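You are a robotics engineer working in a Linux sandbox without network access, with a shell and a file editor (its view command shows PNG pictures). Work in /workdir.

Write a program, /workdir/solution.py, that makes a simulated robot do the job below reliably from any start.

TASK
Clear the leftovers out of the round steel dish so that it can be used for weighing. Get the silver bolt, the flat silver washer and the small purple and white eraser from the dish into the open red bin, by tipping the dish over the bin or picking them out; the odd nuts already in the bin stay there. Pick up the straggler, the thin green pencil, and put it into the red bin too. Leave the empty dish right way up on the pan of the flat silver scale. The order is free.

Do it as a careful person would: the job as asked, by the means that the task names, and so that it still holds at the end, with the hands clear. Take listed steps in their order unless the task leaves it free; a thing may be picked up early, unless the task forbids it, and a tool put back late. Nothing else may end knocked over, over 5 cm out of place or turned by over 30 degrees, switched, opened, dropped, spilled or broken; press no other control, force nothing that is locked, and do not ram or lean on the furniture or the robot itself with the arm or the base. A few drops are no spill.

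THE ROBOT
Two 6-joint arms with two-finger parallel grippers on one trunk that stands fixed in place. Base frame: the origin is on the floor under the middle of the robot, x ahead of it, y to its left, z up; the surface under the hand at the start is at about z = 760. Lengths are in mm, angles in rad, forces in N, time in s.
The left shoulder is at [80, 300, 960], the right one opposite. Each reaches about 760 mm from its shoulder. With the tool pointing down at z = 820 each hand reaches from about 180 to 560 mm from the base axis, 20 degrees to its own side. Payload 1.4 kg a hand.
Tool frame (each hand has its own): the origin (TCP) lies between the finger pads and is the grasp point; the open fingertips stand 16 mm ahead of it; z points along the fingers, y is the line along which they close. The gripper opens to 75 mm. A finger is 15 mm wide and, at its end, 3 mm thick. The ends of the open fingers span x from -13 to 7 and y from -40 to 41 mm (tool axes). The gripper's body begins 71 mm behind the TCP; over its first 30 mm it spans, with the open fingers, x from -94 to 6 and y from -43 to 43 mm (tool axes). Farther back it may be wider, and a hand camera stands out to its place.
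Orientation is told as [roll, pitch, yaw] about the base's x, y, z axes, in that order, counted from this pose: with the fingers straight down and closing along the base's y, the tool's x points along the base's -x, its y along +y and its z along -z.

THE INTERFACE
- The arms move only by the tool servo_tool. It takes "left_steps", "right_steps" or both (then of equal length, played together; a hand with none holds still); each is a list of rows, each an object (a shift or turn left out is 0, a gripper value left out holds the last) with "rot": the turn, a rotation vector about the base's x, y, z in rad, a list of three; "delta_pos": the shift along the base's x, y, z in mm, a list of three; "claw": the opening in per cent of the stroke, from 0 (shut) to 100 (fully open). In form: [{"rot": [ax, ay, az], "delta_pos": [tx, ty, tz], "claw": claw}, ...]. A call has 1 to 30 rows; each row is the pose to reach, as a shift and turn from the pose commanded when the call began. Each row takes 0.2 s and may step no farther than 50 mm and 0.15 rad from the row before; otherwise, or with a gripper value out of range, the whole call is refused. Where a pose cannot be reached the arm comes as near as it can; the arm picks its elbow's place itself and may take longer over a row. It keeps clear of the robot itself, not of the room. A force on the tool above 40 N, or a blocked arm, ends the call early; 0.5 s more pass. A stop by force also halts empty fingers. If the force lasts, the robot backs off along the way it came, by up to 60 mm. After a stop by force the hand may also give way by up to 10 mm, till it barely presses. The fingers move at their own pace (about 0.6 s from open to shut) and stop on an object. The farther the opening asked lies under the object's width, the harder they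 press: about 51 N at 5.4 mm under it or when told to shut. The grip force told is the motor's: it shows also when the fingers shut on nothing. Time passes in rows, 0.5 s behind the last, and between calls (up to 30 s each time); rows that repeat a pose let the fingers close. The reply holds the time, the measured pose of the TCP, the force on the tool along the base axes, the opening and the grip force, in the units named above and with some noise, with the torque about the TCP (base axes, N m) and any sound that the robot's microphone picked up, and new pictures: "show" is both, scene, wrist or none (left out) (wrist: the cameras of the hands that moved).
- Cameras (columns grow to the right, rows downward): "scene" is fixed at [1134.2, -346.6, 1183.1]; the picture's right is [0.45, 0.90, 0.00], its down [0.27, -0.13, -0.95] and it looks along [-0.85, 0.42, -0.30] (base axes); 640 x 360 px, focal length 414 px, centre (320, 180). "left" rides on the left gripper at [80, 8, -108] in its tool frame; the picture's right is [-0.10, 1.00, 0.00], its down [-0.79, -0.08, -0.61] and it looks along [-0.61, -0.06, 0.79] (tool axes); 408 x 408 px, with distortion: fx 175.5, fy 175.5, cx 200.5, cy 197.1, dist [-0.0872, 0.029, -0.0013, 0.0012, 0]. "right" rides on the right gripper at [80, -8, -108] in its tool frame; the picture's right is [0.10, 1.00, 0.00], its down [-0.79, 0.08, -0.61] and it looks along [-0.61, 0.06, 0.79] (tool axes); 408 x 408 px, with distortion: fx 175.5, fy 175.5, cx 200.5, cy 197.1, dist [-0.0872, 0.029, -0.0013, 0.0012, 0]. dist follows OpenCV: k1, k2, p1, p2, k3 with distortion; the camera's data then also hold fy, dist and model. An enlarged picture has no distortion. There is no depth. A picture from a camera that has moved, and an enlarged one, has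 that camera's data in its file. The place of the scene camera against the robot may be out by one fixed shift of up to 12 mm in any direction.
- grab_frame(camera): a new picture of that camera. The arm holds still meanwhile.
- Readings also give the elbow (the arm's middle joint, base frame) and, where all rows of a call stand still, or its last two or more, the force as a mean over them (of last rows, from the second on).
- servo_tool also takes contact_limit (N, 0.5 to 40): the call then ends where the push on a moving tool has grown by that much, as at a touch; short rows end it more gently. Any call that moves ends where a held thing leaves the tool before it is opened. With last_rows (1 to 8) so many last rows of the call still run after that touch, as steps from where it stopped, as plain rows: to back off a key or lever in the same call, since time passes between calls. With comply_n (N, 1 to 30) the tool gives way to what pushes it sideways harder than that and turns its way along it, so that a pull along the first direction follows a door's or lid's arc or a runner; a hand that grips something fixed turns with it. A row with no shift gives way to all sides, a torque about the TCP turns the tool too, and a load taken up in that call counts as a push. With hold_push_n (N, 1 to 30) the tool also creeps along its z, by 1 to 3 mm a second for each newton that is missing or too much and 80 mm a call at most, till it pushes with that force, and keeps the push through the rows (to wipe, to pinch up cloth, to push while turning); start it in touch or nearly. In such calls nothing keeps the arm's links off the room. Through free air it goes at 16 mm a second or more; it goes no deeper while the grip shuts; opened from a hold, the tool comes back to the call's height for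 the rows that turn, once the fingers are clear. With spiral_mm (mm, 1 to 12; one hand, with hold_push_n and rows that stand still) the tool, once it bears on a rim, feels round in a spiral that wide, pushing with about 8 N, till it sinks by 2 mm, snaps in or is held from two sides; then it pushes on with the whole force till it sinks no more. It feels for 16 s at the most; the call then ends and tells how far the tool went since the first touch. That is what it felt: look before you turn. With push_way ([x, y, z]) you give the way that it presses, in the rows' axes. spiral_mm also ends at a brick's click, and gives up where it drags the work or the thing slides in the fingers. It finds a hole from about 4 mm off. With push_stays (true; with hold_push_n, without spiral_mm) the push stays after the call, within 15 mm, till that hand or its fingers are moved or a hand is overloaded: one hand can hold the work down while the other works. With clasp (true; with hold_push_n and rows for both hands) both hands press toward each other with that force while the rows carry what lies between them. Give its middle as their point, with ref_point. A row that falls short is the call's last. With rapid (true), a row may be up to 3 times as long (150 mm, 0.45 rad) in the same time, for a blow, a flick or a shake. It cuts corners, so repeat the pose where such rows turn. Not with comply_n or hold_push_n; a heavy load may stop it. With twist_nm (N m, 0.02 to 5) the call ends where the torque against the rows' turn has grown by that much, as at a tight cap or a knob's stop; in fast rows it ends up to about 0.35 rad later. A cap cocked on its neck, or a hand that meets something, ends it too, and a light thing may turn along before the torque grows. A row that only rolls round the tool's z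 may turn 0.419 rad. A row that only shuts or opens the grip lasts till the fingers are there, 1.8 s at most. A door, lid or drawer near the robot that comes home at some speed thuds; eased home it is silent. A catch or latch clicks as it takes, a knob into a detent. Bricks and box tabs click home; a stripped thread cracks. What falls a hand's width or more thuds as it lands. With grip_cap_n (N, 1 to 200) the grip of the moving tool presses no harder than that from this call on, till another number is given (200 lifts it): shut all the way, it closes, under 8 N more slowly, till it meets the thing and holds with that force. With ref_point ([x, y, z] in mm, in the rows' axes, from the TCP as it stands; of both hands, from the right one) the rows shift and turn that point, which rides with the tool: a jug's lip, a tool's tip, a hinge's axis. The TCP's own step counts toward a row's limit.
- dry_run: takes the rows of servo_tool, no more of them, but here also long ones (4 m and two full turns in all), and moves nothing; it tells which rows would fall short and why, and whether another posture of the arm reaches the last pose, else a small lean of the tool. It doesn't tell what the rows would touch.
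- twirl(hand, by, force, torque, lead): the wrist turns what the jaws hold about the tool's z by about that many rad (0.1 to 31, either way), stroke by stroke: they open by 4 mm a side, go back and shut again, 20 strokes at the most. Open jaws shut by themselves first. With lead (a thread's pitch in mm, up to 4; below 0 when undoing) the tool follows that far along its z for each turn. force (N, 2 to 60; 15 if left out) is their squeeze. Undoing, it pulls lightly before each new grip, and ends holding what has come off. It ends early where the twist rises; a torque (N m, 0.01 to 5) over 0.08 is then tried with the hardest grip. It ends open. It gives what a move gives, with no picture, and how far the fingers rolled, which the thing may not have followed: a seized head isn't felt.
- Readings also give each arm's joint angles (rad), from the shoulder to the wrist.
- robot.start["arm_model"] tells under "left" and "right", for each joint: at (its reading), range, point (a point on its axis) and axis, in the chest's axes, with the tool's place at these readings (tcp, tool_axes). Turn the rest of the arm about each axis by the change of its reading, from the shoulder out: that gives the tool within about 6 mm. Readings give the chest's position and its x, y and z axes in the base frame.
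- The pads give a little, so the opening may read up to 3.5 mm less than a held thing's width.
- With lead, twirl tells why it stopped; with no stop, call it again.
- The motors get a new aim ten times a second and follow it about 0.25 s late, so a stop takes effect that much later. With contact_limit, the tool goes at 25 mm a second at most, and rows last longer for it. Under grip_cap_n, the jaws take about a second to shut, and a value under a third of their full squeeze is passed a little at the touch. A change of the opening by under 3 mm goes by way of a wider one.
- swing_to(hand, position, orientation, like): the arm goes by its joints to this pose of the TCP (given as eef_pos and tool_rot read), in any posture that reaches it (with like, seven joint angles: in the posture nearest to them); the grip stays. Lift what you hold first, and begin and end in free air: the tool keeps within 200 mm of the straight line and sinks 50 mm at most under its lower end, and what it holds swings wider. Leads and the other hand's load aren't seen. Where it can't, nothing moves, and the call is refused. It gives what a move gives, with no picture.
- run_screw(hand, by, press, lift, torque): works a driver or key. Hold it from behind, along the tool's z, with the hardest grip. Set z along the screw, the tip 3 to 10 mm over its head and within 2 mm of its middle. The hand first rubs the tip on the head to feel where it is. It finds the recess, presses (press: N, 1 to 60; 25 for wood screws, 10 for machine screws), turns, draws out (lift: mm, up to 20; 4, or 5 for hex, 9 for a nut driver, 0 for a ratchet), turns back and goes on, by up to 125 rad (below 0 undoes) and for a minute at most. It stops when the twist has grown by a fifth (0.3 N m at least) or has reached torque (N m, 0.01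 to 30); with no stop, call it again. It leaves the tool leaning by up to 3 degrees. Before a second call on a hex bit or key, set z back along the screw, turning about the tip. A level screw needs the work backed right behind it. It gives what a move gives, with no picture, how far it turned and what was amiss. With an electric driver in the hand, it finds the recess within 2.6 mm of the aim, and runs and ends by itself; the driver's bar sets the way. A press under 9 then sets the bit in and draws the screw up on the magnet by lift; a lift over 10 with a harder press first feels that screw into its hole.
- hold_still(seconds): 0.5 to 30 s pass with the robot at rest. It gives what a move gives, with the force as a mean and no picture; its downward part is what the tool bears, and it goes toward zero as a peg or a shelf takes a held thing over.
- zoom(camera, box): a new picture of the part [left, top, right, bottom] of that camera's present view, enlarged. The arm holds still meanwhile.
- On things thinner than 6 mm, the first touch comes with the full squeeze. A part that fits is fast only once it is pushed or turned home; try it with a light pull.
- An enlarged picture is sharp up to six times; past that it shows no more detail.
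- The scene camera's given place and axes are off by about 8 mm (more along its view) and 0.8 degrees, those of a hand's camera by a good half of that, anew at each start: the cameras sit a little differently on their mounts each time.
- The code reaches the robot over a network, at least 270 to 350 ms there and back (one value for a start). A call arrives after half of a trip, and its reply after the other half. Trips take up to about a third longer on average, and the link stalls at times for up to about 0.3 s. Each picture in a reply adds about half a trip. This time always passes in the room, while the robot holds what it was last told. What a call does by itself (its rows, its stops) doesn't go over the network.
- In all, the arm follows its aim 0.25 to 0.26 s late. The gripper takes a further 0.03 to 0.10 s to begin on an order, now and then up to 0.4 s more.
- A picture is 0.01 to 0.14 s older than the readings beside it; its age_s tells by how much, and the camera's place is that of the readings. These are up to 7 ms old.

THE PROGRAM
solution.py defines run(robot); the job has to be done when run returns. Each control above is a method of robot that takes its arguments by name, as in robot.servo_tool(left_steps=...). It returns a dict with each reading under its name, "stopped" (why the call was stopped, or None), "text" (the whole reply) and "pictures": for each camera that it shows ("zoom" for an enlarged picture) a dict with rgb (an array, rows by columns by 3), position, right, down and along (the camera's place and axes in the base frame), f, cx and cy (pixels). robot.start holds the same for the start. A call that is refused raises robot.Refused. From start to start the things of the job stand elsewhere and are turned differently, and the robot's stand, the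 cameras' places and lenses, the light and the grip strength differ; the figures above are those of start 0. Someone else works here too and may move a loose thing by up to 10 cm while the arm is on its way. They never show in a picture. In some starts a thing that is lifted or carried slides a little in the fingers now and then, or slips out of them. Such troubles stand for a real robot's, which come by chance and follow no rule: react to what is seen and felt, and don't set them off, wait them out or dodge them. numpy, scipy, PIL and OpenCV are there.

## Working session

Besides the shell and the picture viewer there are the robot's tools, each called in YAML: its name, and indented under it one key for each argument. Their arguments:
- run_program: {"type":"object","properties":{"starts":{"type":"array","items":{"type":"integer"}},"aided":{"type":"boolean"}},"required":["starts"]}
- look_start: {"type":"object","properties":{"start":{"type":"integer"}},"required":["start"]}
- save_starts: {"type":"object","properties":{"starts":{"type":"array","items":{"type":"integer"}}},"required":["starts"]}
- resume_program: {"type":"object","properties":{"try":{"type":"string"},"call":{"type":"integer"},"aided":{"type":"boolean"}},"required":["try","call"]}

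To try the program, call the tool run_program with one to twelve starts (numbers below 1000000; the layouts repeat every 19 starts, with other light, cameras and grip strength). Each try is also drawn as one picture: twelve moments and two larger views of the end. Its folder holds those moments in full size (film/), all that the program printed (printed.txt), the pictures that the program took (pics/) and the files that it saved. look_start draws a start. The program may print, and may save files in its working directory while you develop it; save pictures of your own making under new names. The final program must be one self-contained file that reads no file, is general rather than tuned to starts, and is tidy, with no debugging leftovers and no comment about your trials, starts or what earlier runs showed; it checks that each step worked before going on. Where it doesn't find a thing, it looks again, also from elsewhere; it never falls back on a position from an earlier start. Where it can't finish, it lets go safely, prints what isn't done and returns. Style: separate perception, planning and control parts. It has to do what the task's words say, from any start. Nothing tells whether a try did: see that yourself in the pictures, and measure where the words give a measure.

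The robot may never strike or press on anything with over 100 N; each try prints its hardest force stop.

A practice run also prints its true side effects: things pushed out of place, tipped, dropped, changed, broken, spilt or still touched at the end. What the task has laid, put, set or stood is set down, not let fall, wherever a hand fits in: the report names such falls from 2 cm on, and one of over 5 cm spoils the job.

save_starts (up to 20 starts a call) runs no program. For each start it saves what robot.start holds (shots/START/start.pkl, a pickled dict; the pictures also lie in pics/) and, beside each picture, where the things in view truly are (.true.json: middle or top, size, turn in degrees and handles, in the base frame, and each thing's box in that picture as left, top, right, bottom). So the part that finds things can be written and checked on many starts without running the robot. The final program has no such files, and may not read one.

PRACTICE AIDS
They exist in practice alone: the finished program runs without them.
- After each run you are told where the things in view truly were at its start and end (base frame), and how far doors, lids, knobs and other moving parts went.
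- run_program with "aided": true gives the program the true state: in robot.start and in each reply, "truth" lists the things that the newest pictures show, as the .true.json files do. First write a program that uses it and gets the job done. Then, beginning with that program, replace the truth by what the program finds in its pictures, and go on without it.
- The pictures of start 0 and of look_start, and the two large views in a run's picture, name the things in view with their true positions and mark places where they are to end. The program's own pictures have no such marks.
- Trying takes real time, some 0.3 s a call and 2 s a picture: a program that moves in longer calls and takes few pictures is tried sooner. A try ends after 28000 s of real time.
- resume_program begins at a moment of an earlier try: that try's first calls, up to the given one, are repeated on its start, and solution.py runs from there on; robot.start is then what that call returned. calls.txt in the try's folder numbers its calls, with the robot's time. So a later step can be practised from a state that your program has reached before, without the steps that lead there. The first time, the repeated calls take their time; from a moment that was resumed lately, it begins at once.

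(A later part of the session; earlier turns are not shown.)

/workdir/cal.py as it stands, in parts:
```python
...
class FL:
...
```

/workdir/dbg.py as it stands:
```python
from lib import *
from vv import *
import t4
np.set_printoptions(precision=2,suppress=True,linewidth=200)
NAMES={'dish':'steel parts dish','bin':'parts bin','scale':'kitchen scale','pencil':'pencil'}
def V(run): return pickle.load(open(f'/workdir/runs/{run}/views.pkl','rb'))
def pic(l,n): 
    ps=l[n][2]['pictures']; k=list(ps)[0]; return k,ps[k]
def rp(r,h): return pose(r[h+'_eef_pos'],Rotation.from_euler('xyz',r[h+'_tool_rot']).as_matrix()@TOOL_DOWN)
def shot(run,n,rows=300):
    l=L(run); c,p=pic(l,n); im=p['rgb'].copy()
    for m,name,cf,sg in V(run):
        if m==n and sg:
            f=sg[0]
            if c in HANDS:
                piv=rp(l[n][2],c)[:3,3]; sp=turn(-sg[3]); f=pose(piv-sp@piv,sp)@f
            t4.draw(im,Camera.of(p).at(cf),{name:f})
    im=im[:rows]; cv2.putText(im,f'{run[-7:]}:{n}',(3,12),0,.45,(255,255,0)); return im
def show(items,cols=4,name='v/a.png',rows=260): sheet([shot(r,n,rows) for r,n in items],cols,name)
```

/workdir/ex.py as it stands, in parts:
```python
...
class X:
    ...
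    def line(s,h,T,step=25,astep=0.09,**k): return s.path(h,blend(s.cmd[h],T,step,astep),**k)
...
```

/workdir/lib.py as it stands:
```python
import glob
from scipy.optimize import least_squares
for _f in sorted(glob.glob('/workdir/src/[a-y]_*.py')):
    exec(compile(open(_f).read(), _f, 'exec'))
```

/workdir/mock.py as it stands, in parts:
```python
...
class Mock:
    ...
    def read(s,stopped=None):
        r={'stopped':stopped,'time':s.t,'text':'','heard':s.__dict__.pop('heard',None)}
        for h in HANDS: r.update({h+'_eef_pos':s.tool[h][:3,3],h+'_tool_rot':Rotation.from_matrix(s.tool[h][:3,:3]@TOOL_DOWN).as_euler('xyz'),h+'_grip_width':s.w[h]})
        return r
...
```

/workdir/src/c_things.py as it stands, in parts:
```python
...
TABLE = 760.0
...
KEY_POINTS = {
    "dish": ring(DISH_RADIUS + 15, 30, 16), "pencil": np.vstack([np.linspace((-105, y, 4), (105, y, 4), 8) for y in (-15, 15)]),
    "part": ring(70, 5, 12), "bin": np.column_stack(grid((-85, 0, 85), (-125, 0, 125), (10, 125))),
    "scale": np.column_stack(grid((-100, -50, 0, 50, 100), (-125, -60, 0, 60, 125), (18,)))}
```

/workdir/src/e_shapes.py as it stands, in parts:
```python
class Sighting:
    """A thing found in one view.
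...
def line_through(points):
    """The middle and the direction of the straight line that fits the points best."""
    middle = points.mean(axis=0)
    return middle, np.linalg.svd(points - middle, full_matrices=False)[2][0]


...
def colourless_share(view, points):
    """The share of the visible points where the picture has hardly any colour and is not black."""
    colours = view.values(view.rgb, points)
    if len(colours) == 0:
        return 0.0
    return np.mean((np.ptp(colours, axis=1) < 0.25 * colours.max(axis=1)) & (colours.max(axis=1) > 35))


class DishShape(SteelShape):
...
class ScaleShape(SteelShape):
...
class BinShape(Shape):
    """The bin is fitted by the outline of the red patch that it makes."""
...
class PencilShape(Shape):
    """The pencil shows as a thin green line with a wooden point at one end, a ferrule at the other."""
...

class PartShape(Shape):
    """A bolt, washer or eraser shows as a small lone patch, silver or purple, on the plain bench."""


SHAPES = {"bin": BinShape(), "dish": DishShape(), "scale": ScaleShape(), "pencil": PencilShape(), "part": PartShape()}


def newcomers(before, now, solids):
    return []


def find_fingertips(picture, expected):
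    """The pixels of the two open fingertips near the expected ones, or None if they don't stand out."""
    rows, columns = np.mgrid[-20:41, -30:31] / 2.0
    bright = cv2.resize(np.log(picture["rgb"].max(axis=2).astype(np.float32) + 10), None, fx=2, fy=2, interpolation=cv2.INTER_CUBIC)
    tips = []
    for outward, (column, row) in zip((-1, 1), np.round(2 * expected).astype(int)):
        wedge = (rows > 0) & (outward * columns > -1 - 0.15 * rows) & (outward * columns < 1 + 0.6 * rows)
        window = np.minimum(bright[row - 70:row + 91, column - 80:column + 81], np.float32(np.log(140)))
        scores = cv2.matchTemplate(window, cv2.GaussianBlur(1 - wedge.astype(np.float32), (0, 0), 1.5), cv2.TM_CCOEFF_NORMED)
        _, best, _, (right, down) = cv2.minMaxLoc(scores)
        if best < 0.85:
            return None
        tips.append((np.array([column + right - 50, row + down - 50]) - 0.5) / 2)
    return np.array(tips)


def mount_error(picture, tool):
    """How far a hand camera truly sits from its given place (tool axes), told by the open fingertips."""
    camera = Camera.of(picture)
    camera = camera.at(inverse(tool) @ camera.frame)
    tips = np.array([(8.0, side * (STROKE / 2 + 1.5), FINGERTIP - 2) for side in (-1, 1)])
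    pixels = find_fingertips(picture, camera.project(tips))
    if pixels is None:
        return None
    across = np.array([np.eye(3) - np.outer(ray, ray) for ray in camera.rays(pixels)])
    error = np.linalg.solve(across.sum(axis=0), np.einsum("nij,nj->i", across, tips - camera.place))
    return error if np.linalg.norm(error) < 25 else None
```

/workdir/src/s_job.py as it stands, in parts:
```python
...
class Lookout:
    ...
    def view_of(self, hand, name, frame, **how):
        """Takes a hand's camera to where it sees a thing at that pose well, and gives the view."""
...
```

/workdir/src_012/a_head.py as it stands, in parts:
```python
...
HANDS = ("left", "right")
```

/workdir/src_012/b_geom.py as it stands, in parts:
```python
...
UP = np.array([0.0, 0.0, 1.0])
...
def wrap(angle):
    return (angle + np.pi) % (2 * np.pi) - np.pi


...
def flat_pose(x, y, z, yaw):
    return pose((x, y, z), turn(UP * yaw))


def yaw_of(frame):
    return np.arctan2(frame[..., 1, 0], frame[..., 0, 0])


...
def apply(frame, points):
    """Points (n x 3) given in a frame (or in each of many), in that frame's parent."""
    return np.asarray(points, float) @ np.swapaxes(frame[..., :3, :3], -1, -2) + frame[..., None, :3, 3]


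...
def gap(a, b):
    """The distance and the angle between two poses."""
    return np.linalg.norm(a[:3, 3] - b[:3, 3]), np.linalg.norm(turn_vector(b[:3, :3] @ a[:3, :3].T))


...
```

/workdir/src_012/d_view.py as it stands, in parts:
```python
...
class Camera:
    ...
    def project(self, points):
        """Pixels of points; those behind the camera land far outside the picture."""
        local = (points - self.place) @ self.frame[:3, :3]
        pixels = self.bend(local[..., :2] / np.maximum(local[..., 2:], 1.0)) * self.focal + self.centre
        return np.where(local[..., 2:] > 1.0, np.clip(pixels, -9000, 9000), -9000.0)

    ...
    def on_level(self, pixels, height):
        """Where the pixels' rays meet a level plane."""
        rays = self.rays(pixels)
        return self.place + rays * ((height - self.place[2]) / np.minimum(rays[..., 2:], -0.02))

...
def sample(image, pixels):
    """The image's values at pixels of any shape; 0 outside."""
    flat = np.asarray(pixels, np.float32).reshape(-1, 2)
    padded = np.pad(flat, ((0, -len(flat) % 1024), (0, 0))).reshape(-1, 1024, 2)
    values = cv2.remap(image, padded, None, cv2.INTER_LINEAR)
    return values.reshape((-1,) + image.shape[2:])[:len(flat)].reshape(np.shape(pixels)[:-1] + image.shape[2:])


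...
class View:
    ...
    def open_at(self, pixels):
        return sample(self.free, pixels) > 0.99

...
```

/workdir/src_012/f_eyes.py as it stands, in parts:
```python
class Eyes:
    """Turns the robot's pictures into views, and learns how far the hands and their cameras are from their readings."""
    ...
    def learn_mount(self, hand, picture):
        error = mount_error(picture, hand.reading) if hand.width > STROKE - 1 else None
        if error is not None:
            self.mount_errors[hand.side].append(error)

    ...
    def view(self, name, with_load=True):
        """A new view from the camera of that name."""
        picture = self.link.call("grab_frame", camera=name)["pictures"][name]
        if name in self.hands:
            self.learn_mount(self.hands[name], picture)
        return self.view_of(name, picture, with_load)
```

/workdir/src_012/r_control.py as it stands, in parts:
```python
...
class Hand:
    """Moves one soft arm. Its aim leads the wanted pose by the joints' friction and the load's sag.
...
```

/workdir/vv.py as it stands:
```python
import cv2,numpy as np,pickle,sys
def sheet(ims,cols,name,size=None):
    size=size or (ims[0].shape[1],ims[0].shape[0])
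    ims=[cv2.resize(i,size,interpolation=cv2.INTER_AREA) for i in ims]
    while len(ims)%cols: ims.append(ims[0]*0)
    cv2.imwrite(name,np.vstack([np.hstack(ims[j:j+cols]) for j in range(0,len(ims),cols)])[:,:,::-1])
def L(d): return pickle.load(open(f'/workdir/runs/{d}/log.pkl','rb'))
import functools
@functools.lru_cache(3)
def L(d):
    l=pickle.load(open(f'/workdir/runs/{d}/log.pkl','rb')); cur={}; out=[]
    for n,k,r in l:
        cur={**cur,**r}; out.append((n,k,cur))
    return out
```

run_program:
  starts: [47,48,49,51]
  aided: true

```text
start 47: the program ran to its end; ended at 359 s after 151 calls; force stops 0; side effects: none; picture: runs/013_start47/film.png
truly, at the start (base frame, mm): bolt middle [555.0, 182.0, 783.0], turned -90.0 degrees; parts bin middle [450.0, 391.0, 822.0], turned 89.0 degrees; eraser middle [487.0, 182.0, 780.0], turned -90.0 degrees; washer middle [523.0, 182.0, 775.0], turned -90.0 degrees; pencil middle [488.0, 35.0, 764.0], turned 156.0 degrees; steel parts dish middle [520.0, 182.0, 781.0], turned -90.0 degrees; kitchen scale pan top [518.0, -118.0, 778.0], turned -90.0 degrees; nut middle [427.0, 358.0, 768.0], turned -168.0 degrees; nut middle [470.0, 356.0, 768.0], turned -164.0 degrees; nut middle [469.0, 389.0, 768.0], turned -151.0 degrees; kitchen scale tare button middle [414.0, -173.0, 779.0], slid to -0.0 (shut 0.0, open 2.0); nut middle [503.0, 357.0, 768.0], turned -134.0 degrees; nut middle [466.0, 425.0, 768.0], turned -133.0 degrees; kitchen scale middle [500.0, -118.0, 769.0], turned -90.0 degrees; marker pen middle [665.0, 322.0, 769.0], turned -82.0 degrees; marker pen middle [715.0, 312.0, 769.0], turned -94.0 degrees
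truly, at the end (base frame, mm): bolt middle [468.0, 366.0, 770.0], turned 33.0 degrees; parts bin middle [450.0, 391.0, 822.0], turned 89.0 degrees; eraser middle [485.0, 400.0, 778.0], turned -1.0 degrees; pencil middle [454.0, 406.0, 768.0], turned -177.0 degrees; steel parts dish middle [515.0, -115.0, 799.0], turned 151.0 degrees; kitchen scale pan top [518.0, -118.0, 778.0], turned -90.0 degrees; nut middle [427.0, 358.0, 768.0], turned -168.0 degrees; nut middle [466.0, 425.0, 768.0], turned -133.0 degrees; nut middle [469.0, 389.0, 768.0], turned -151.0 degrees; nut middle [472.0, 350.0, 768.0], turned -165.0 degrees; nut middle [505.0, 422.0, 768.0], turned -132.0 degrees; nut middle [509.0, 389.0, 768.0], turned -129.0 degrees; nut middle [503.0, 357.0, 768.0], turned -134.0 degrees; kitchen scale tare button middle [414.0, -173.0, 779.0], slid to -0.0 (shut 0.0, open 2.0)
truly, parts that move: kitchen scale tare button slides from 0 (shut) to 2 (open) mm: -0 at the start, -0 to -0 on the way, -0 at the end; servo button slides from 0 (shut) to 4 (open) mm: -0 at the start, -0 to -0 on the way, -0 at the end; upright button slides from 0 (shut) to 4 (open) mm: -0 at the start, -0 to -0 on the way, -0 at the end; console power switch turns from 0 (shut) to 90 (open) degrees: 0 at the start, 0 to 0 on the way, 0 at the end; run button slides from 0 (shut) to 4 (open) mm: -0 at the start, -0 to -0 on the way, -0 at the end
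setback: the fingers missed the part
setback: the fingers missed the part
setback: the fingers missed the part

start 48: the program ran to its end; ended at 606 s after 238 calls; force stops 0; side effects: none; picture: runs/013_start48/film.png
truly, at the start (base frame, mm): bolt middle [605.0, 144.0, 783.0], turned -90.0 degrees; parts bin middle [601.0, 406.0, 822.0], turned 2.0 degrees; eraser middle [537.0, 144.0, 780.0], turned -90.0 degrees; washer middle [573.0, 144.0, 775.0], turned -90.0 degrees; pencil middle [472.0, -27.0, 764.0], turned -166.0 degrees; steel parts dish middle [570.0, 144.0, 781.0], turned -90.0 degrees; kitchen scale pan top [568.0, -156.0, 778.0], turned -90.0 degrees; kitchen scale tare button middle [464.0, -211.0, 779.0], slid to -0.0 (shut 0.0, open 2.0); kitchen scale middle [550.0, -156.0, 769.0], turned -90.0 degrees; marker pen middle [715.0, 284.0, 769.0], turned -82.0 degrees; marker pen middle [765.0, 274.0, 769.0], turned -94.0 degrees; board eraser middle [815.0, 259.0, 776.0], turned -78.0 degrees; run button middle [758.0, -552.0, 814.0], slid to -0.0 (shut 0.0, open 4.0)
truly, at the end (base frame, mm): parts bin middle [600.0, 406.0, 822.0], turned 2.0 degrees; eraser middle [643.0, 448.0, 770.0], turned -83.0 degrees; pencil middle [630.0, 395.0, 777.0], turned -99.0 degrees; steel parts dish middle [572.0, -173.0, 799.0], turned 102.0 degrees; kitchen scale pan top [568.0, -156.0, 778.0], turned -90.0 degrees; kitchen scale tare button middle [464.0, -211.0, 779.0], slid to -0.0 (shut 0.0, open 2.0)
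truly, parts that move: kitchen scale tare button slides from 0 (shut) to 2 (open) mm: -0 at the start, -0 to -0 on the way, -0 at the end; run button slides from 0 (shut) to 4 (open) mm: -0 at the start, -0 to -0 on the way, -0 at the end; servo button slides from 0 (shut) to 4 (open) mm: -0 at the start, -0 to -0 on the way, -0 at the end; joint selector turns from -68 (shut) to 68 (open) degrees: -67.5 at the start, -67.5 to -67.5 on the way, -67.5 at the end; park button slides from 0 (shut) to 4 (open) mm: -0 at the start, -0 to -0 on the way, -0 at the end; upright button slides from 0 (shut) to 4 (open) mm: -0 at the start, -0 to -0 on the way, -0 at the end; console power switch turns from 0 (shut) to 90 (open) degrees: 0 at the start, 0 to 0 on the way, 0 at the end; rig speed dial turns from -50 (shut) to 50 (open) degrees: -50 at the start, -50 to -50 on the way, -50 at the end
setback: something still shows in the dish
setback: the dish is out of the left hand's reach

start 49: the program ran to its end; ended at 712 s after 272 calls; force stops 0; side effects: none; picture: runs/013_start49/film.png
truly, at the start (base frame, mm): bolt middle [586.0, 110.0, 783.0], turned -90.0 degrees; parts bin middle [492.0, 376.0, 822.0], turned -158.0 degrees; eraser middle [518.0, 110.0, 780.0], turned -90.0 degrees; washer middle [554.0, 110.0, 775.0], turned -90.0 degrees; pencil middle [457.0, -25.0, 764.0], turned -177.0 degrees; steel parts dish middle [551.0, 110.0, 781.0], turned -90.0 degrees; kitchen scale pan top [549.0, -190.0, 778.0], turned -90.0 degrees; kitchen scale tare button middle [445.0, -245.0, 779.0], slid to -0.0 (shut 0.0, open 2.0); kitchen scale middle [531.0, -190.0, 769.0], turned -90.0 degrees; marker pen middle [696.0, 250.0,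 769.0], turned -82.0 degrees; marker pen middle [746.0, 240.0, 769.0], turned -94.0 degrees; console power switch middle [779.0, -405.0, 821.0], turned to 0.0 degrees (shut 0.0, open 90.0); board eraser middle [816.0, 225.0, 776.0], turned -78.0 degrees
truly, at the end (base frame, mm): bolt middle [538.0, 116.0, 766.0], turned -89.0 degrees; parts bin middle [492.0, 376.0, 822.0], turned -158.0 degrees; eraser middle [589.0, 128.0, 766.0], turned 27.0 degrees; washer middle [597.0, 68.0, 775.0], turned -129.0 degrees; pencil middle [494.0, 379.0, 775.0], turned 112.0 degrees; steel parts dish middle [557.0, 94.0, 792.0], turned -140.0 degrees; kitchen scale pan top [549.0, -190.0, 778.0], turned -90.0 degrees; nut middle [443.0, 415.0, 768.0], turned -20.0 degrees; nut middle [472.0, 431.0, 768.0], turned -16.0 degrees; nut middle [455.0, 377.0, 768.0], turned -21.0 degrees; nut middle [486.0, 395.0, 768.0], turned -38.0 degrees; nut middle [503.0, 438.0, 768.0], turned -22.0 degrees; nut middle [516.0, 408.0, 768.0], turned -51.0 degrees; kitchen scale tare button middle [445.0, -245.0, 779.0], slid to -0.0 (shut 0.0, open 2.0); nut middle [531.0, 367.0, 768.0], turned -55.0 degrees
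truly, parts that move: kitchen scale tare button slides from 0 (shut) to 2 (open) mm: -0 at the start, -0 to -0 on the way, -0 at the end; console power switch turns from 0 (shut) to 90 (open) degrees: 0 at the start, 0 to 0 on the way, 0 at the end; rig speed dial turns from -50 (shut) to 50 (open) degrees: -50 at the start, -50 to -50 on the way, -50 at the end; servo button slides from 0 (shut) to 4 (open) mm: -0 at the start, -0 to -0 on the way, -0 at the end; upright button slides from 0 (shut) to 4 (open) mm: -0 at the start, -0 to -0 on the way, -0 at the end; run button slides from 0 (shut) to 4 (open) mm: -0 at the start, -0 to -0 on the way, -0 at the end; park button slides from 0 (shut) to 4 (open) mm: -0 at the start, -0 to -0 on the way, -0 at the end; jog minus button slides from 0 (shut) to 4 (open) mm: -0 at the start, -0 to -0 on the way, -0 at the end
setback: the dish is not under the hand
setback: the dish is not under the hand
setback: the dish is not under the hand
setback: the dish is not under the hand
setback: the dish is not under the hand
setback: the dish is not under the hand
setback: the dish is not under the hand
setback: the dish is not under the hand
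setback: the part is out of the left hand's reach
setback: the part is out of the left hand's reach
setback: the part is out of the left hand's reach
setback: the part is out of the left hand's reach
setback: the part is out of the left hand's reach
setback: the part is out of the left hand's reach
setback: the part is out of the left hand's reach
setback: the part is out of the left hand's reach
not done: a part lies on the bench
not done: the eraser does not show in the bin
not done: the dish is not on the scale

start 51: the program ran to its end; ended at 412 s after 160 calls; force stops 0; side effects: none; picture: runs/013_start51/film.png
truly, at the start (base frame, mm): bolt middle [505.0, 115.0, 783.0], turned -90.0 degrees; parts bin middle [459.0, 378.0, 822.0], turned 171.0 degrees; eraser middle [437.0, 115.0, 780.0], turned -90.0 degrees; washer middle [473.0, 115.0, 775.0], turned -90.0 degrees; pencil middle [357.0, -24.0, 764.0], turned -32.0 degrees; steel parts dish middle [470.0, 115.0, 781.0], turned -90.0 degrees; kitchen scale pan top [468.0, -185.0, 778.0], turned -90.0 degrees; kitchen scale tare button middle [364.0, -240.0, 779.0], slid to -0.0 (shut 0.0, open 2.0); nut middle [488.0, 350.0, 768.0], turned -86.0 degrees; kitchen scale middle [450.0, -185.0, 769.0], turned -90.0 degrees; nut middle [464.0, 397.0, 768.0], turned -69.0 degrees; nut middle [496.0, 393.0, 768.0], turned -82.0 degrees; nut middle [470.0, 436.0, 768.0], turned -47.0 degrees; nut middle [500.0, 426.0, 768.0], turned -53.0 degrees; marker pen middle [615.0, 255.0, 769.0], turned -82.0 degrees; marker pen middle [665.0, 245.0, 769.0], turned -94.0 degrees
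truly, at the end (base frame, mm): bolt middle [415.0, 352.0, 770.0], turned 129.0 degrees; parts bin middle [459.0, 378.0, 822.0], turned 171.0 degrees; eraser middle [430.0, 291.0, 775.0], turned 11.0 degrees; washer middle [449.0, 352.0, 765.0], turned -98.0 degrees; pencil middle [456.0, 379.0, 768.0], turned 121.0 degrees; steel parts dish middle [475.0, -188.0, 799.0], turned 102.0 degrees; kitchen scale pan top [468.0, -185.0, 778.0], turned -90.0 degrees; nut middle [437.0, 437.0, 768.0], turned -51.0 degrees; nut middle [426.0, 398.0, 768.0], turned -53.0 degrees; nut middle [470.0, 436.0, 768.0], turned -47.0 degrees; nut middle [463.0, 397.0, 768.0], turned -69.0 degrees; kitchen scale tare button middle [364.0, -240.0, 779.0], slid to -0.0 (shut 0.0, open 2.0); nut middle [500.0, 426.0, 768.0], turned -53.0 degrees; nut middle [496.0, 393.0, 768.0], turned -83.0 degrees; nut middle [492.0, 351.0, 768.0], turned -80.0 degrees; kitchen scale middle [450.0, -185.0, 769.0], turned -90.0 degrees
truly, parts that move: kitchen scale tare button slides from 0 (shut) to 2 (open) mm: -0 at the start, -0 to -0 on the way, -0 at the end; run button slides from 0 (shut) to 4 (open) mm: -0 at the start, -0 to -0 on the way, -0 at the end; servo button slides from 0 (shut) to 4 (open) mm: -0 at the start, -0 to -0 on the way, -0 at the end; upright button slides from 0 (shut) to 4 (open) mm: -0 at the start, -0 to -0 on the way, -0 at the end; joint selector turns from -68 (shut) to 68 (open) degrees: -67.5 at the start, -67.5 to -67.5 on the way, -67.5 at the end; park button slides from 0 (shut) to 4 (open) mm: -0 at the start, -0 to -0 on the way, -0 at the end; jog minus button slides from 0 (shut) to 4 (open) mm: -0 at the start, -0 to -0 on the way, -0 at the end;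 console power switch turns from 0 (shut) to 90 (open) degrees: 0 at the start, 0 to 0 on the way, 0 at the end
setback: something still shows in the dish
```

```bash
cd /workdir && for s in 47 51; do echo == $s; grep -v "spot\|tilt \|hold" runs/013_start$s/out.txt | cut -c1-170; done
```

```text
== 47
  9  30.4 plan left pencil -0.79
 17  50.2 down pencil [ 1.05 -0.62 -5.76] pencil[488, 35, 764] y156.0 t0
   !!! MOVED pencil[488, 35, 764] y156.0 t0 pencil[493, 45, 764] y156.0 t40
 18  52.2 shut pencil 5.4
 20  55.2 into bin -0.71
 22  59.6 confirm bin 7.91 0.0
 26  68.2 met -8.52
 32  81.0 in bin pencil 85
 38  95.5 contents 2307
 38  95.5 plan left dish -1.99
 47 119.6 down dish [10.64 -4.55 -6.85] s dish[520, 182, 781] y-90.0 t0
   !!! MOVED s dish[520, 182, 781] y-90.0 t0 s dish[517, 182, 782] y-86.0 t1
 49 123.0 shut dish 5.6
 51 125.5 held 0.86 r67 h17 [-4.  2. -1.] lean 50 s dish[505, 182, 846] y-86.0 t3
 57 139.7 place -0.97
 59 145.6 held 0.98 r66 h17 [ 2. -1. -0.] lean 49 s dish[514, -116, 843] y151.0 t4
 60 145.6 confirm scale 4.89 0.01
 60 145.6 place -1.01
 62 152.3 met -0.23
 71 176.1 contents 8
 71 176.1 off pan 5.92
 73 182.1 leads [[515. 171. 760.]
 [547. 193. 760.]]
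 84 204.8 down part [ 2.56 -0.86 11.54] 
 85 206.8 shut part 0.0
 87 210.5 SETBACK the fingers missed the part
 91 219.9 leads [[515. 171. 760.]
 [548. 193. 760.]]
101 241.0 down part [ 0.06 -0.06 11.44] 
102 243.2 shut part 0.2
104 246.9 SETBACK the fingers missed the part
108 256.3 leads [[528. 179. 760.]
 [551. 182. 760.]]
118 278.2 down part [5.48 0.27 2.14] 
119 284.8 shut part 30.0
121 288.3 SETBACK the fingers missed the part
125 297.6 leads [[525. 173. 760.]
 [552. 175. 760.]]
135 319.8 down part [ 0.28 -1.26  1.54] 
136 326.5 shut part 29.9
137 328.7 into bin -1.17
139 332.5 confirm bin 19.13 0.01
142 339.3 met -3.04
148 350.7 leads []
150 354.9 in bin eraser 214
real 561 cpu 47 ['bolt[468, 366, 770] y33.0 t120', 'ts bin[450, 391, 822] y89.0 t0', 'eraser[485, 400, 778] y-1.0 t176', 'washer[551, -150, 793] y153.0 t0', 'pencil[454, 
== 51
  9  32.4 plan left pencil -0.64
 16  55.6 down pencil [ 0.18 -1.68 -1.64] pencil[357, -24, 764] y-32.0 t0
   !!! MOVED pencil[357, -24, 764] y-32.0 t0 pencil[354, -29, 764] y-31.0 t3
 17  57.7 shut pencil 6.1
 19  60.7 into bin -0.55
 21  66.1 confirm bin 4.09 0.0
 24  73.1 met -3.45
   !!! MOVED pencil[463, 387, 778] y81.0 t12 pencil[462, 387, 775] y82.0 t10
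 30  83.5 in bin pencil 47
 36  98.1 contents 2059
 36  98.1 plan left dish -2.17
 46 123.2 down dish [ 5.09 -1.28 -7.31] s dish[470, 115, 781] y-90.0 t0
 48 126.8 shut dish 3.4
 50 129.3 held 0.85 r62 h17 [-4.  4. -5.] lean 39 s dish[460, 115, 851] y-88.0 t2
 56 143.8 place -0.97
 58 149.5 held 0.87 r62 h18 [-2.  0. -2.] lean 39 s dish[461, -190, 840] y160.0 t3
 59 149.5 confirm scale 3.72 0.01
 59 149.5 place -0.88
 61 156.2 met 3.65
 70 181.0 contents 1175
 72 185.3 contents 2681
 74 190.3 contents 1522
 74 190.3 off pan 13.2
 74 190.3 SETBACK something still shows in the dish
 85 225.1 contents 1124
 85 225.1 plan right dish -0.47
 94 245.5 down dish [  2.43   0.44 -10.86] s dish[470, -192, 799] y166.0 t0
 96 249.0 shut dish 2.9
 98 251.4 held 0.91 r67 h17 [-2.  2. -2.] lean 22 s dish[470, -194, 871] y164.0 t2
 98 251.4 place -0.0
100 257.1 held 0.90 r68 h18 [-0.  1.  0.] lean 23 s dish[467, 98, 812] y131.0 t0
100 257.1 place -0.0
102 262.7 met 10.86
110 284.7 contents 1187
110 284.7 plan left dish -2.14
119 310.9 down dish [ 6.59 -4.16 -7.85] s dish[472, 100, 781] y131.0 t0
121 314.5 shut dish 3.8
123 317.2 held 0.90 r67 h17 [5. 3. 3.] lean 38 s dish[462, 98, 849] y128.0 t2
123 317.2 pour -1.25
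127 326.2 held 0.83 r72 h24 [ 2.  1. -1.] lean 39 s dish[482, 462, 949] y79.0 t29
128 326.2 confirm bin 12.79 0.07
   !!! MOVED pencil[462, 387, 775] y82.0 t11 pencil[456, 379, 768] y121.0 t0
    131 335.8 heard: thud
133 340.1 poured
136 346.3 held 0.85 r70 h24 [1. 0. 0.] lean 39 s dish[480, 455, 952] y78.0 t32
136 346.3 place -0.45
139 355.4 held 1.01 r67 h18 [-3. -1.  1.] lean 38 s dish[457, -163, 834] y98.0 t4
142 361.1 place -0.86
144 367.4 held 0.89 r66 h18 [ 3. -0.  4.] lean 38 s dish[471, -178, 840] y105.0 t2
144 367.4 place -0.83
146 372.9 met 1.44
155 397.5 contents 0
155 397.5 off pan 6.97
157 403.1 leads []
159 407.4 in bin eraser 111
real 676 cpu 85 ['bolt[415, 352, 770] y129.0 t119', 'ts bin[459, 378, 822] y171.0 t0', 'eraser[430, 291, 775] y11.0 t90', 'washer[449, 352, 765] y-98.0 t180', 'pencil[456
```

```bash
cd /workdir && cat > t42.py <<'E'
from dbg import *
for run in ('013_start47','013_start48','013_start49'):
    l=L(run); print(run,[(n,k['camera'][0]) for n,(c,k,r) in enumerate(l) if c=='grab_frame'])
l=L('013_start47')
sc=[n for n,(c,k,r) in enumerate(l) if c=='grab_frame' and k['camera']=='scene']
a=pic(l,sc[0])[1]['rgb']; b=pic(l,sc[1])[1]['rgb']
hs=[n for n,(c,k,r) in enumerate(l) if c=='grab_frame' and k['camera']=='left' and 73<n<84]
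top=np.hstack([a,b]); bot=np.hstack([pic(l,n)[1]['rgb'][:330] for n in hs[:3]]); bot=np.pad(bot,((0,0),(0,1280-bot.shape[1]),(0,0)))
cv2.imwrite('v/a.png',np.vstack([top,bot])[:,:,::-1])
E
python t42.py
```

```text
013_start47 [(5, 's'), (7, 'l'), (9, 'l'), (11, 'l'), (13, 'l'), (19, 'l'), (22, 'l'), (32, 'l'), (34, 'l'), (36, 'l'), (38, 'l'), (40, 'l'), (42, 'l'), (51, 'l'), (59, 'l'), (60, 'l'), (69, 'r'), (71, 'r'), (73, 's'), (76, 'l'), (78, 'l'), (80, 'l'), (91, 's'), (94, 'l'), (96, 'l'), (98, 'l'), (108, 's'), (111, 'l'), (113, 'l'), (115, 'l'), (125, 's'), (128, 'l'), (130, 'l'), (132, 'l'), (139, 'l'), (148, 's'), (150, 'l')]
013_start48 [(5, 's'), (7, 'l'), (9, 'l'), (11, 'l'), (13, 'l'), (15, 'l'), (18, 'l'), (20, 'l'), (27, 'l'), (35, 'l'), (36, 'l'), (46, 'r'), (48, 'r'), (50, 'r'), (52, 'r'), (54, 'r'), (58, 'l'), (60, 'l'), (62, 'l'), (64, 'l'), (66, 'l'), (68, 'l'), (70, 'l'), (72, 'l'), (74, 'l'), (77, 'l'), (80, 'l'), (88, 'l'), (90, 'l'), (97, 'l'), (99, 'l'), (101, 'l'), (109, 'l'), (112, 'l'), (113, 'l'), (115, 'l'), (117, 'l'), (118, 'l'), (126, 'l'), (128, 'l'), (137, 'r'), (139, 'r'), (142, 'r'), (144, 'r'), (147, 'r'), (155, 'r'), (157, 'r'), (158, 'r'), (166, 'r'), (168, 'r'), (172, 'l'), (174, 'l'), (176, 'l'), (178, 'l'), (180, 's'), (183, 'l'), (185, 'l'), (187, 'l'), (189, 'l'), (195, 'l'), (205, 'l'), (208, 'l'), (211, 'l'), (216, 'l'), (219, 'l'), (228, 'l'), (231, 'r'), (233, 'r'), (235, 's'), (237, 'l')]
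013_start49 [(5, 's'), (7, 'l'), (9, 'l'), (11, 'l'), (13, 'l'), (19, 'l'), (22, 'l'), (31, 'l'), (33, 'l'), (35, 'l'), (37, 'l'), (39, 'l'), (42, 'l'), (50, 'l'), (58, 'l'), (67, 'r'), (69, 'r'), (71, 'r'), (74, 's'), (77, 'r'), (79, 'r'), (81, 'r'), (83, 'r'), (87, 'r'), (89, 'r'), (92, 'r'), (95, 's'), (98, 'r'), (100, 'r'), (104, 'l'), (108, 'r'), (110, 'r'), (113, 'r'), (117, 'r'), (119, 'r'), (121, 'r'), (124, 'r'), (127, 'r'), (131, 'r'), (133, 'r'), (135, 'r'), (138, 'r'), (142, 'r'), (144, 'r'), (146, 'r'), (149, 's'), (152, 'r'), (154, 'r'), (158, 'l'), (162, 'r'), (164, 'r'), (166, 'r'), (170, 'r'), (172, 'r'), (174, 'r'), (178, 'r'), (182, 'r'), (184, 'r'), (186, 'r'), (189, 'r'), (193, 'r'), (195, 'r'), (197, 'r'), (199, 'r'), (204, 's'), (207, 'l'), (212, 's'), (215, 'l'), (220, 's'), (223, 'l'), (228, 's'), (231, 'l'), (236, 's'), (239, 'l'), (244, 's'), (247, 'l'), (252, 's'), (255, 'l'), (260, 's'), (263, 'l'), (267, 'l'), (269, 'l'), (271, 'l')]
```

View /workdir/v/a.png

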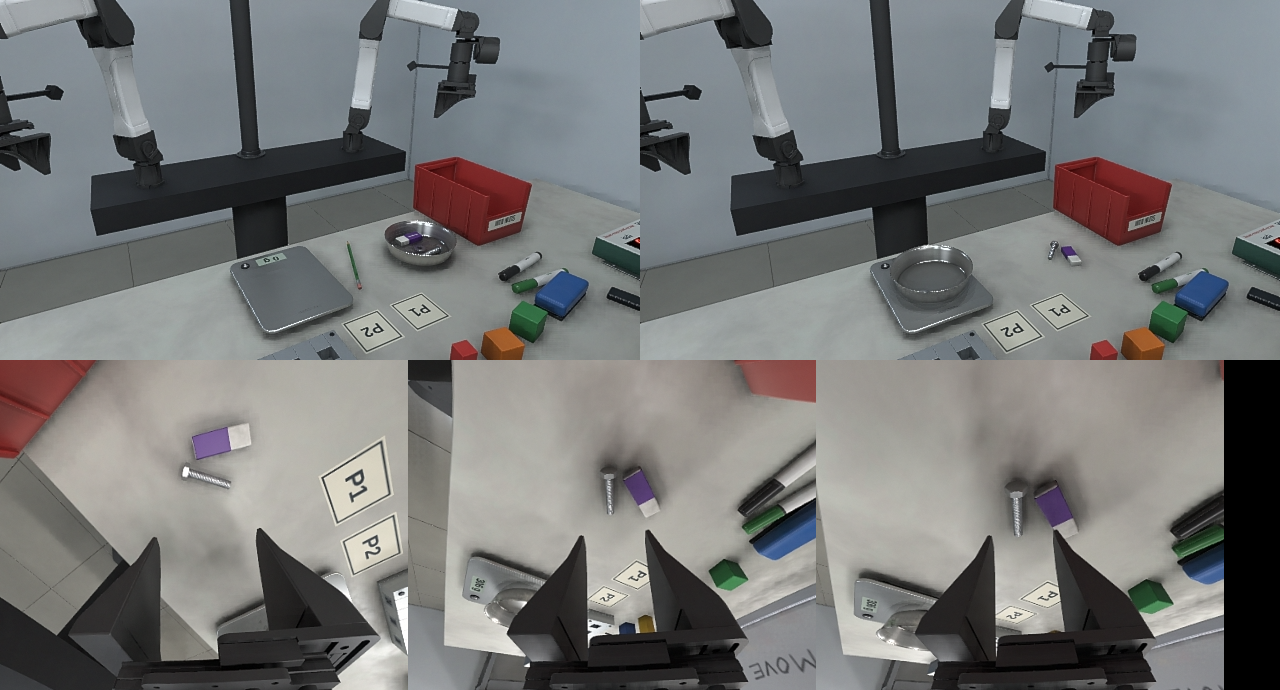

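```bash
cd /workdir && python - <<'E'
import re
s=open('src/e_shapes.py').read()
old=s[s.index('class PartShape(Shape):'):s.index('def find_fingertips')]
new='''class PartShape(Shape):
    """A bolt, washer or eraser shows as a small lone patch with sharp edges, silver or purple, on the plain bench."""

    MIDDLE, LENGTHS, MOST_WIDTH = 6.0, (17.0, 85.0), 42.0

    def find(self, view, height, low, high):
        return self.fit(view, flat_pose(*(np.add(low, high) / 2), height, 0), 110)

    def near(self, view, guess):
        return self.fit(view, guess, 25)

    def fit(self, view, guess, reach):
        """The part that is nearest to a guess and within reach of it, or None."""
        steps = np.arange(-reach - 60.0, reach + 61.0)
        plane = guess[:3, 3] + np.stack(np.broadcast_arrays(steps, steps[:, None], self.MIDDLE), axis=-1)
        pixels = view.camera.project(plane)
        purple = sample(view.purple, pixels) > 0.5
        sharp = ndimage.binary_fill_holes((np.linalg.norm(sample(view.edges, pixels), axis=-1) > 0.7) | purple)
        labels, count = ndimage.label(ndimage.binary_opening(sharp, np.ones((5, 5))))
        unseen = ndimage.binary_dilation(~view.open_at(pixels), iterations=4, border_value=1)
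        found = []
        for number, box in enumerate(ndimage.find_objects(labels), 1):
            patch = labels[box] == number
            points, colours = plane[box][patch], sample(view.rgb, pixels[box][patch])
            middle, along = line_through(points)
            length, width = np.ptp((points - middle) @ np.column_stack([along, np.cross(UP, along)]), axis=0)
            fitting = colourless_share(view, points) + purple[box][patch].mean() > 0.7 and np.median(colours) > 50
            if fitting and self.LENGTHS[0] < length < self.LENGTHS[1] and 9 < width < self.MOST_WIDTH:
                yaw = np.arctan2(along[1], along[0]) if length > 1.5 * width else yaw_of(guess)
                support = 1 - 12 * unseen[box][patch].mean()
                found.append(Sighting(flat_pose(*middle[:2], guess[2, 3], yaw), support, 1.0))
        found = [sighting for sighting in found if sighting.support > 0 and gap(sighting.frame, guess)[0] < reach]
        return min(found, key=lambda sighting: gap(sighting.frame, guess)[0], default=None)


SHAPES = {"bin": BinShape(), "dish": DishShape(), "scale": ScaleShape(), "pencil": PencilShape(), "part": PartShape()}


def newcomers(before, now, solids):
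    """The places on the bench where a fixed camera shows small things that it did not show before.

    solids are sets of points that span the known things; what shows in front of those is left out.
    """
    usable = (now.free * before.free).astype(np.uint8)
    for points in solids:
        cv2.fillConvexPoly(usable, cv2.convexHull(now.camera.project(points).astype(np.int32)), 0)
    fine = [view.grey - cv2.GaussianBlur(view.grey, (0, 0), 3.0) for view in (before, now)]
    fresh = (np.minimum(np.abs(fine[1]), np.abs(fine[1] - fine[0])) > 0.06) & (usable > 0)
    labels, count = ndimage.label(ndimage.binary_dilation(fresh, iterations=2))
    sizes = np.bincount(labels[fresh], minlength=count + 1)
    return [now.camera.on_level(np.argwhere(labels == number).mean(axis=0)[::-1], TABLE + 5) - UP * 5
            for number in np.argsort(-sizes) if sizes[number] >= 6]


'''
open('src/e_shapes.py','w').write(s.replace(old,new))
E
cat > t43.py <<'E'
"""newcomers on end-of-run scene pictures"""
from cal import *
def views(run,calls):
    l=L(run); link=FL(l[0][2]); hands={h:Hand(link,h) for h in HANDS}; eyes=Eyes(link,hands); out=[]; T={}
    for n,(name,k,r) in enumerate(l):
        link.reading=r
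        for t in r.get('truth',[]): T[t['name']]=t
        if name=='grab_frame':
            c=k['camera']
            if c in HANDS: eyes.learn_mount(hands[c],r['pictures'][c])
            if calls is None and c=='scene' or calls and n in calls: out.append((n,eyes.view_of(c,r['pictures'][c]),dict(T),r['pictures'][c]['rgb']))
    return out
def fr(t): return flat_pose(*t['centre'][:2],t['foot_top_z'][0],np.radians(t['yaw']))
if __name__=='__main__':
  ims=[]
  for run in sys.argv[1:]:
    vs=views(run,None)
    for n,v,T,rgb in vs[1:][:1]+vs[2:][-1:]:
        solids=[apply(fr(T[NAMES[k]]),KEY_POINTS[k]) for k in('bin','scale','dish')]
        leads=newcomers(vs[0][1],v,solids)
        print(run,n,np.array(leads)[:,:2].round(0).tolist() if leads else [],[(k,T[k]['centre']) for k in('bolt','eraser','washer') if T[k]['centre'][2]<772])
        im=rgb.copy()
        for p in leads: cv2.circle(im,tuple(int(x) for x in v.camera.project(p)),9,(255,255,0))
        ims.append(im[120:,160:])
  sheet(ims,3,'v/a.png')
E
python t43.py 013_start47 013_start48 013_start49 013_start51
```

```text
013_start47 73 [[-21650.0, 1189.0], [526.0, 217.0], [428.0, 12.0], [-11595.0, 15051.0], [-888.0, -586.0], [-17131.0, 13304.0], [-1326.0, 2461.0], [-1930.0, -872.0], [-1791.0, 1529.0], [342.0, -53.0], [-17649.0, 12571.0], [-2969.0, 2563.0], [-2499.0, -618.0], [-882.0, -301.0], [-733.0, -182.0], [-3561.0, -243.0], [-944.0, 1098.0], [-14062.0, 16669.0], [-3838.0, 3974.0], [-15949.0, 14736.0], [-1418.0, -689.0], [-21667.0, -68.0], [-466.0, -555.0], [-545.0, -655.0]] [('bolt', [515.0, 171.0, 768.0]), ('eraser', [547.0, 193.0, 766.0])]
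013_start47 148 [[-21646.0, 1236.0], [-13264.0, 17106.0], [428.0, 12.0], [-804.0, -582.0], [-17171.0, 13248.0], [-1705.0, 1469.0], [-1418.0, 2566.0], [342.0, -54.0], [-1948.0, -871.0], [-17666.0, 12547.0], [-2435.0, -614.0], [-5528.0, 4396.0], [-711.0, -185.0], [-954.0, 1105.0], [-2584.0, 2283.0], [-14067.0, 16664.0], [-3884.0, 3988.0], [-2520.0, -265.0], [-905.0, -309.0], [-852.0, -263.0], [-15375.0, 15369.0], [-4519.0, -240.0]] [('bolt', [468.0, 366.0, 770.0])]
013_start48 180 [[-454.0, -4.0], [-17367.0, 11618.0], [-9570.0, 18553.0], [577.0, 265.0], [508.0, -22.0], [-1370.0, 2871.0], [-620.0, 1321.0], [557.0, -247.0], [-1319.0, 2493.0], [-8253.0, 15444.0], [-478.0, 1336.0], [554.0, -14.0], [-4173.0, 7119.0], [-385.0, 912.0], [-7678.0, 19501.0]] [('eraser', [643.0, 448.0, 770.0]), ('washer', [570.0, 451.0, 765.0])]
013_start48 235 [[-17370.0, 11613.0], [-496.0, 1.0], [-9651.0, 18509.0], [577.0, 266.0], [-319.0, -25.0], [402.0, -47.0], [-1414.0, 2946.0], [-618.0, 1309.0], [-422.0, 68.0], [552.0, -248.0], [551.0, -14.0], [-8972.0, 16676.0], [-471.0, 1326.0], [-7703.0, 19491.0], [516.0, -20.0], [-2674.0, 4677.0], [-4565.0, 2525.0], [-401.0, 934.0], [-1855.0, 3331.0]] [('eraser', [643.0, 448.0, 770.0]), ('washer', [570.0, 451.0, 765.0])]
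013_start49 74 [[439.0, 176.0], [-579.0, -454.0], [-5431.0, 766.0], [-1700.0, -522.0], [-2565.0, 4600.0], [-10002.0, 1043.0], [-1565.0, 2317.0], [531.0, 222.0], [-609.0, -225.0], [-11207.0, -366.0]] [('bolt', [538.0, 116.0, 766.0]), ('eraser', [589.0, 128.0, 766.0])]
013_start49 260 [[-5244.0, 779.0], [439.0, 176.0], [-754.0, -459.0], [-1812.0, -542.0], [-610.0, -214.0], [-1577.0, -370.0], [-10077.0, 1126.0], [538.0, 214.0], [-2309.0, 4297.0], [-11204.0, -367.0], [-304.0, -450.0], [-1919.0, -37.0], [-7198.0, -543.0], [516.0, 244.0], [-422.0, -439.0], [-432.0, 654.0]] [('bolt', [538.0, 116.0, 766.0]), ('eraser', [589.0, 128.0, 766.0])]
013_start51 157 [[-471.0, -309.0], [-271.0, -614.0], [-1338.0, -373.0], [-322.0, 1157.0], [-3379.0, -217.0], [-2969.0, -524.0], [-14174.0, -969.0], [324.0, -3.0], [-1131.0, 2263.0], [-1129.0, -755.0], [-1142.0, 1707.0], [-1140.0, -632.0], [-492.0, -579.0], [-381.0, -373.0], [-520.0, 759.0], [-15807.0, -2899.0], [-701.0, -333.0]] [('bolt', [415.0, 352.0, 770.0]), ('washer', [449.0, 352.0, 765.0])]
```

View /workdir/v/a.png

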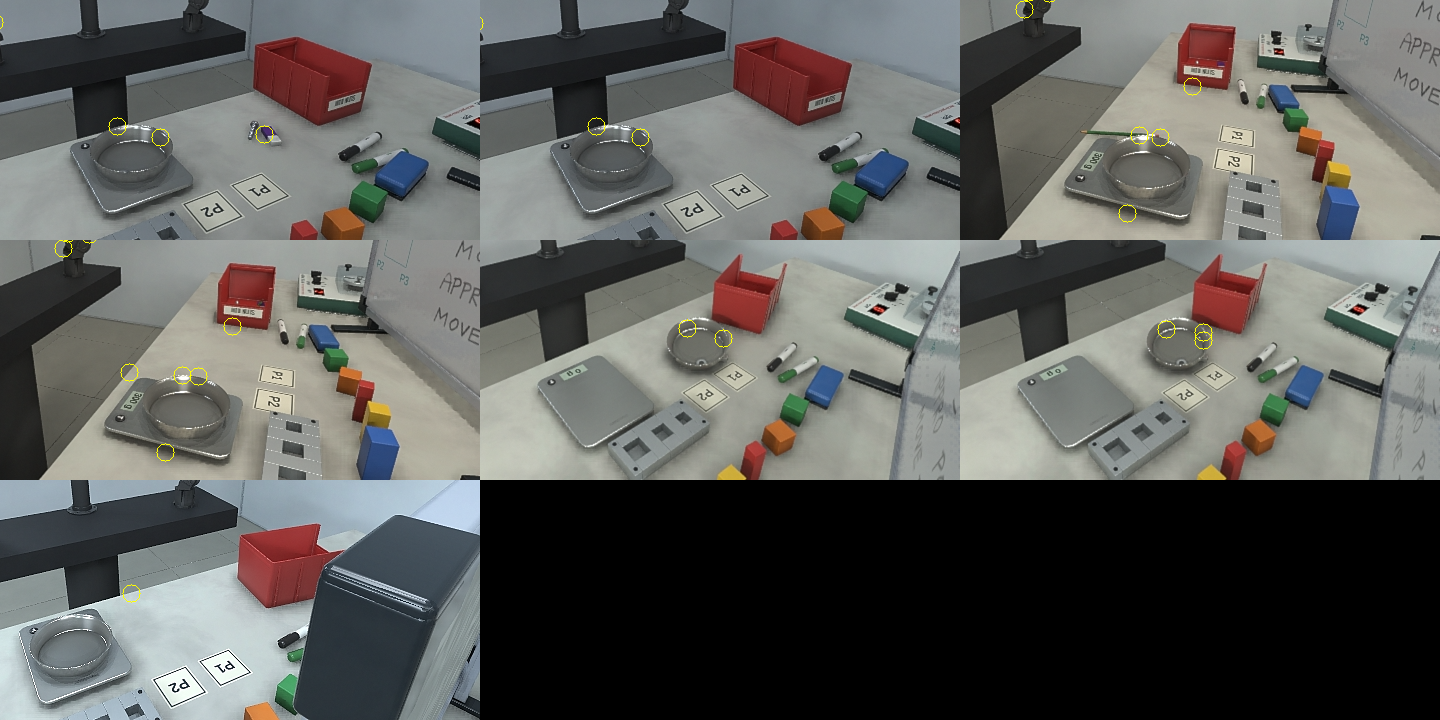

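```bash
cd /workdir && python - <<'E'
s=open('src/e_shapes.py').read()
s=s.replace("""        cv2.fillConvexPoly(usable, cv2.convexHull(now.camera.project(points).astype(np.int32)), 0)
""","""        cv2.fillConvexPoly(usable, cv2.convexHull(now.camera.project(points).astype(np.int32)), 0)
    usable = cv2.erode(usable, np.ones((21, 15), np.uint8))
""")
open('src/e_shapes.py','w').write(s)
E
python t43.py 013_start47 013_start48 013_start49 013_start51 | python -c "
import sys,re,ast
for l in sys.stdin:
    a=l.index('['); b=l.index(']] ')+2 if ']] ' in l[:l.index('(') if '(' in l else None] else a+2
    print(l[:a],[p for p in ast.literal_eval(l[a:b]) if 250<p[0]<900 and abs(p[1])<700])"
cat > t44.py <<'E'
from t43 import *
ims=[]
for run,calls in (('013_start47',[76,78,80,94,96,98,111,113,115,128,130,132]),):
    for n,v,T,rgb in views(run,calls):
        im=rgb.copy(); o=[]
        for k in('bolt','eraser'):
            g=flat_pose(*T[k]['centre'][:2],760,0); s=SHAPES['part'].fit(v,g,60)
            if s:
                o.append((k,(s.frame[:2,3]-g[:2,3]).round(0),round(np.degrees(wrap(2*(yaw_of(s.frame)-np.radians(T[k]['yaw'])))/2)),round(s.support,2)))
                p=v.camera.project(apply(s.frame,[(-30,0,6),(30,0,6)])).astype(int); cv2.line(im,tuple(p[0]),tuple(p[1]),(255,255,0))
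        print(n,o)
        e=(np.linalg.norm(v.edges,axis=-1)>0.7); im2=rgb.copy(); im2[e]=(255,0,0)
        ims+=[im[40:240,100:320],im2[40:240,100:320]]
sheet(ims,6,'v/a.png')
E
python t44.py
```

```text
013_start47 73  [[526.0, 217.0]]
013_start47 148  []
013_start48 180  []
013_start48 235  []
013_start49 74  [[416.0, 194.0]]
013_start49 260  [[416.0, 195.0]]
013_start51 157  [[324.0, -3.0]]
76 [('bolt', array([ 1., -6.]), 1, np.float64(1.0)), ('eraser', array([ 7., -7.]), -1, np.float64(1.0))]
78 [('bolt', array([ 7., -7.]), -1, np.float64(1.0)), ('eraser', array([-25., -29.]), -28, np.float64(1.0))]
80 [('bolt', array([  7., -10.]), -2, np.float64(1.0)), ('eraser', array([-8.,  2.]), -4, np.float64(0.38))]
94 []
96 []
98 []
111 []
113 []
115 []
128 []
130 []
132 []
```

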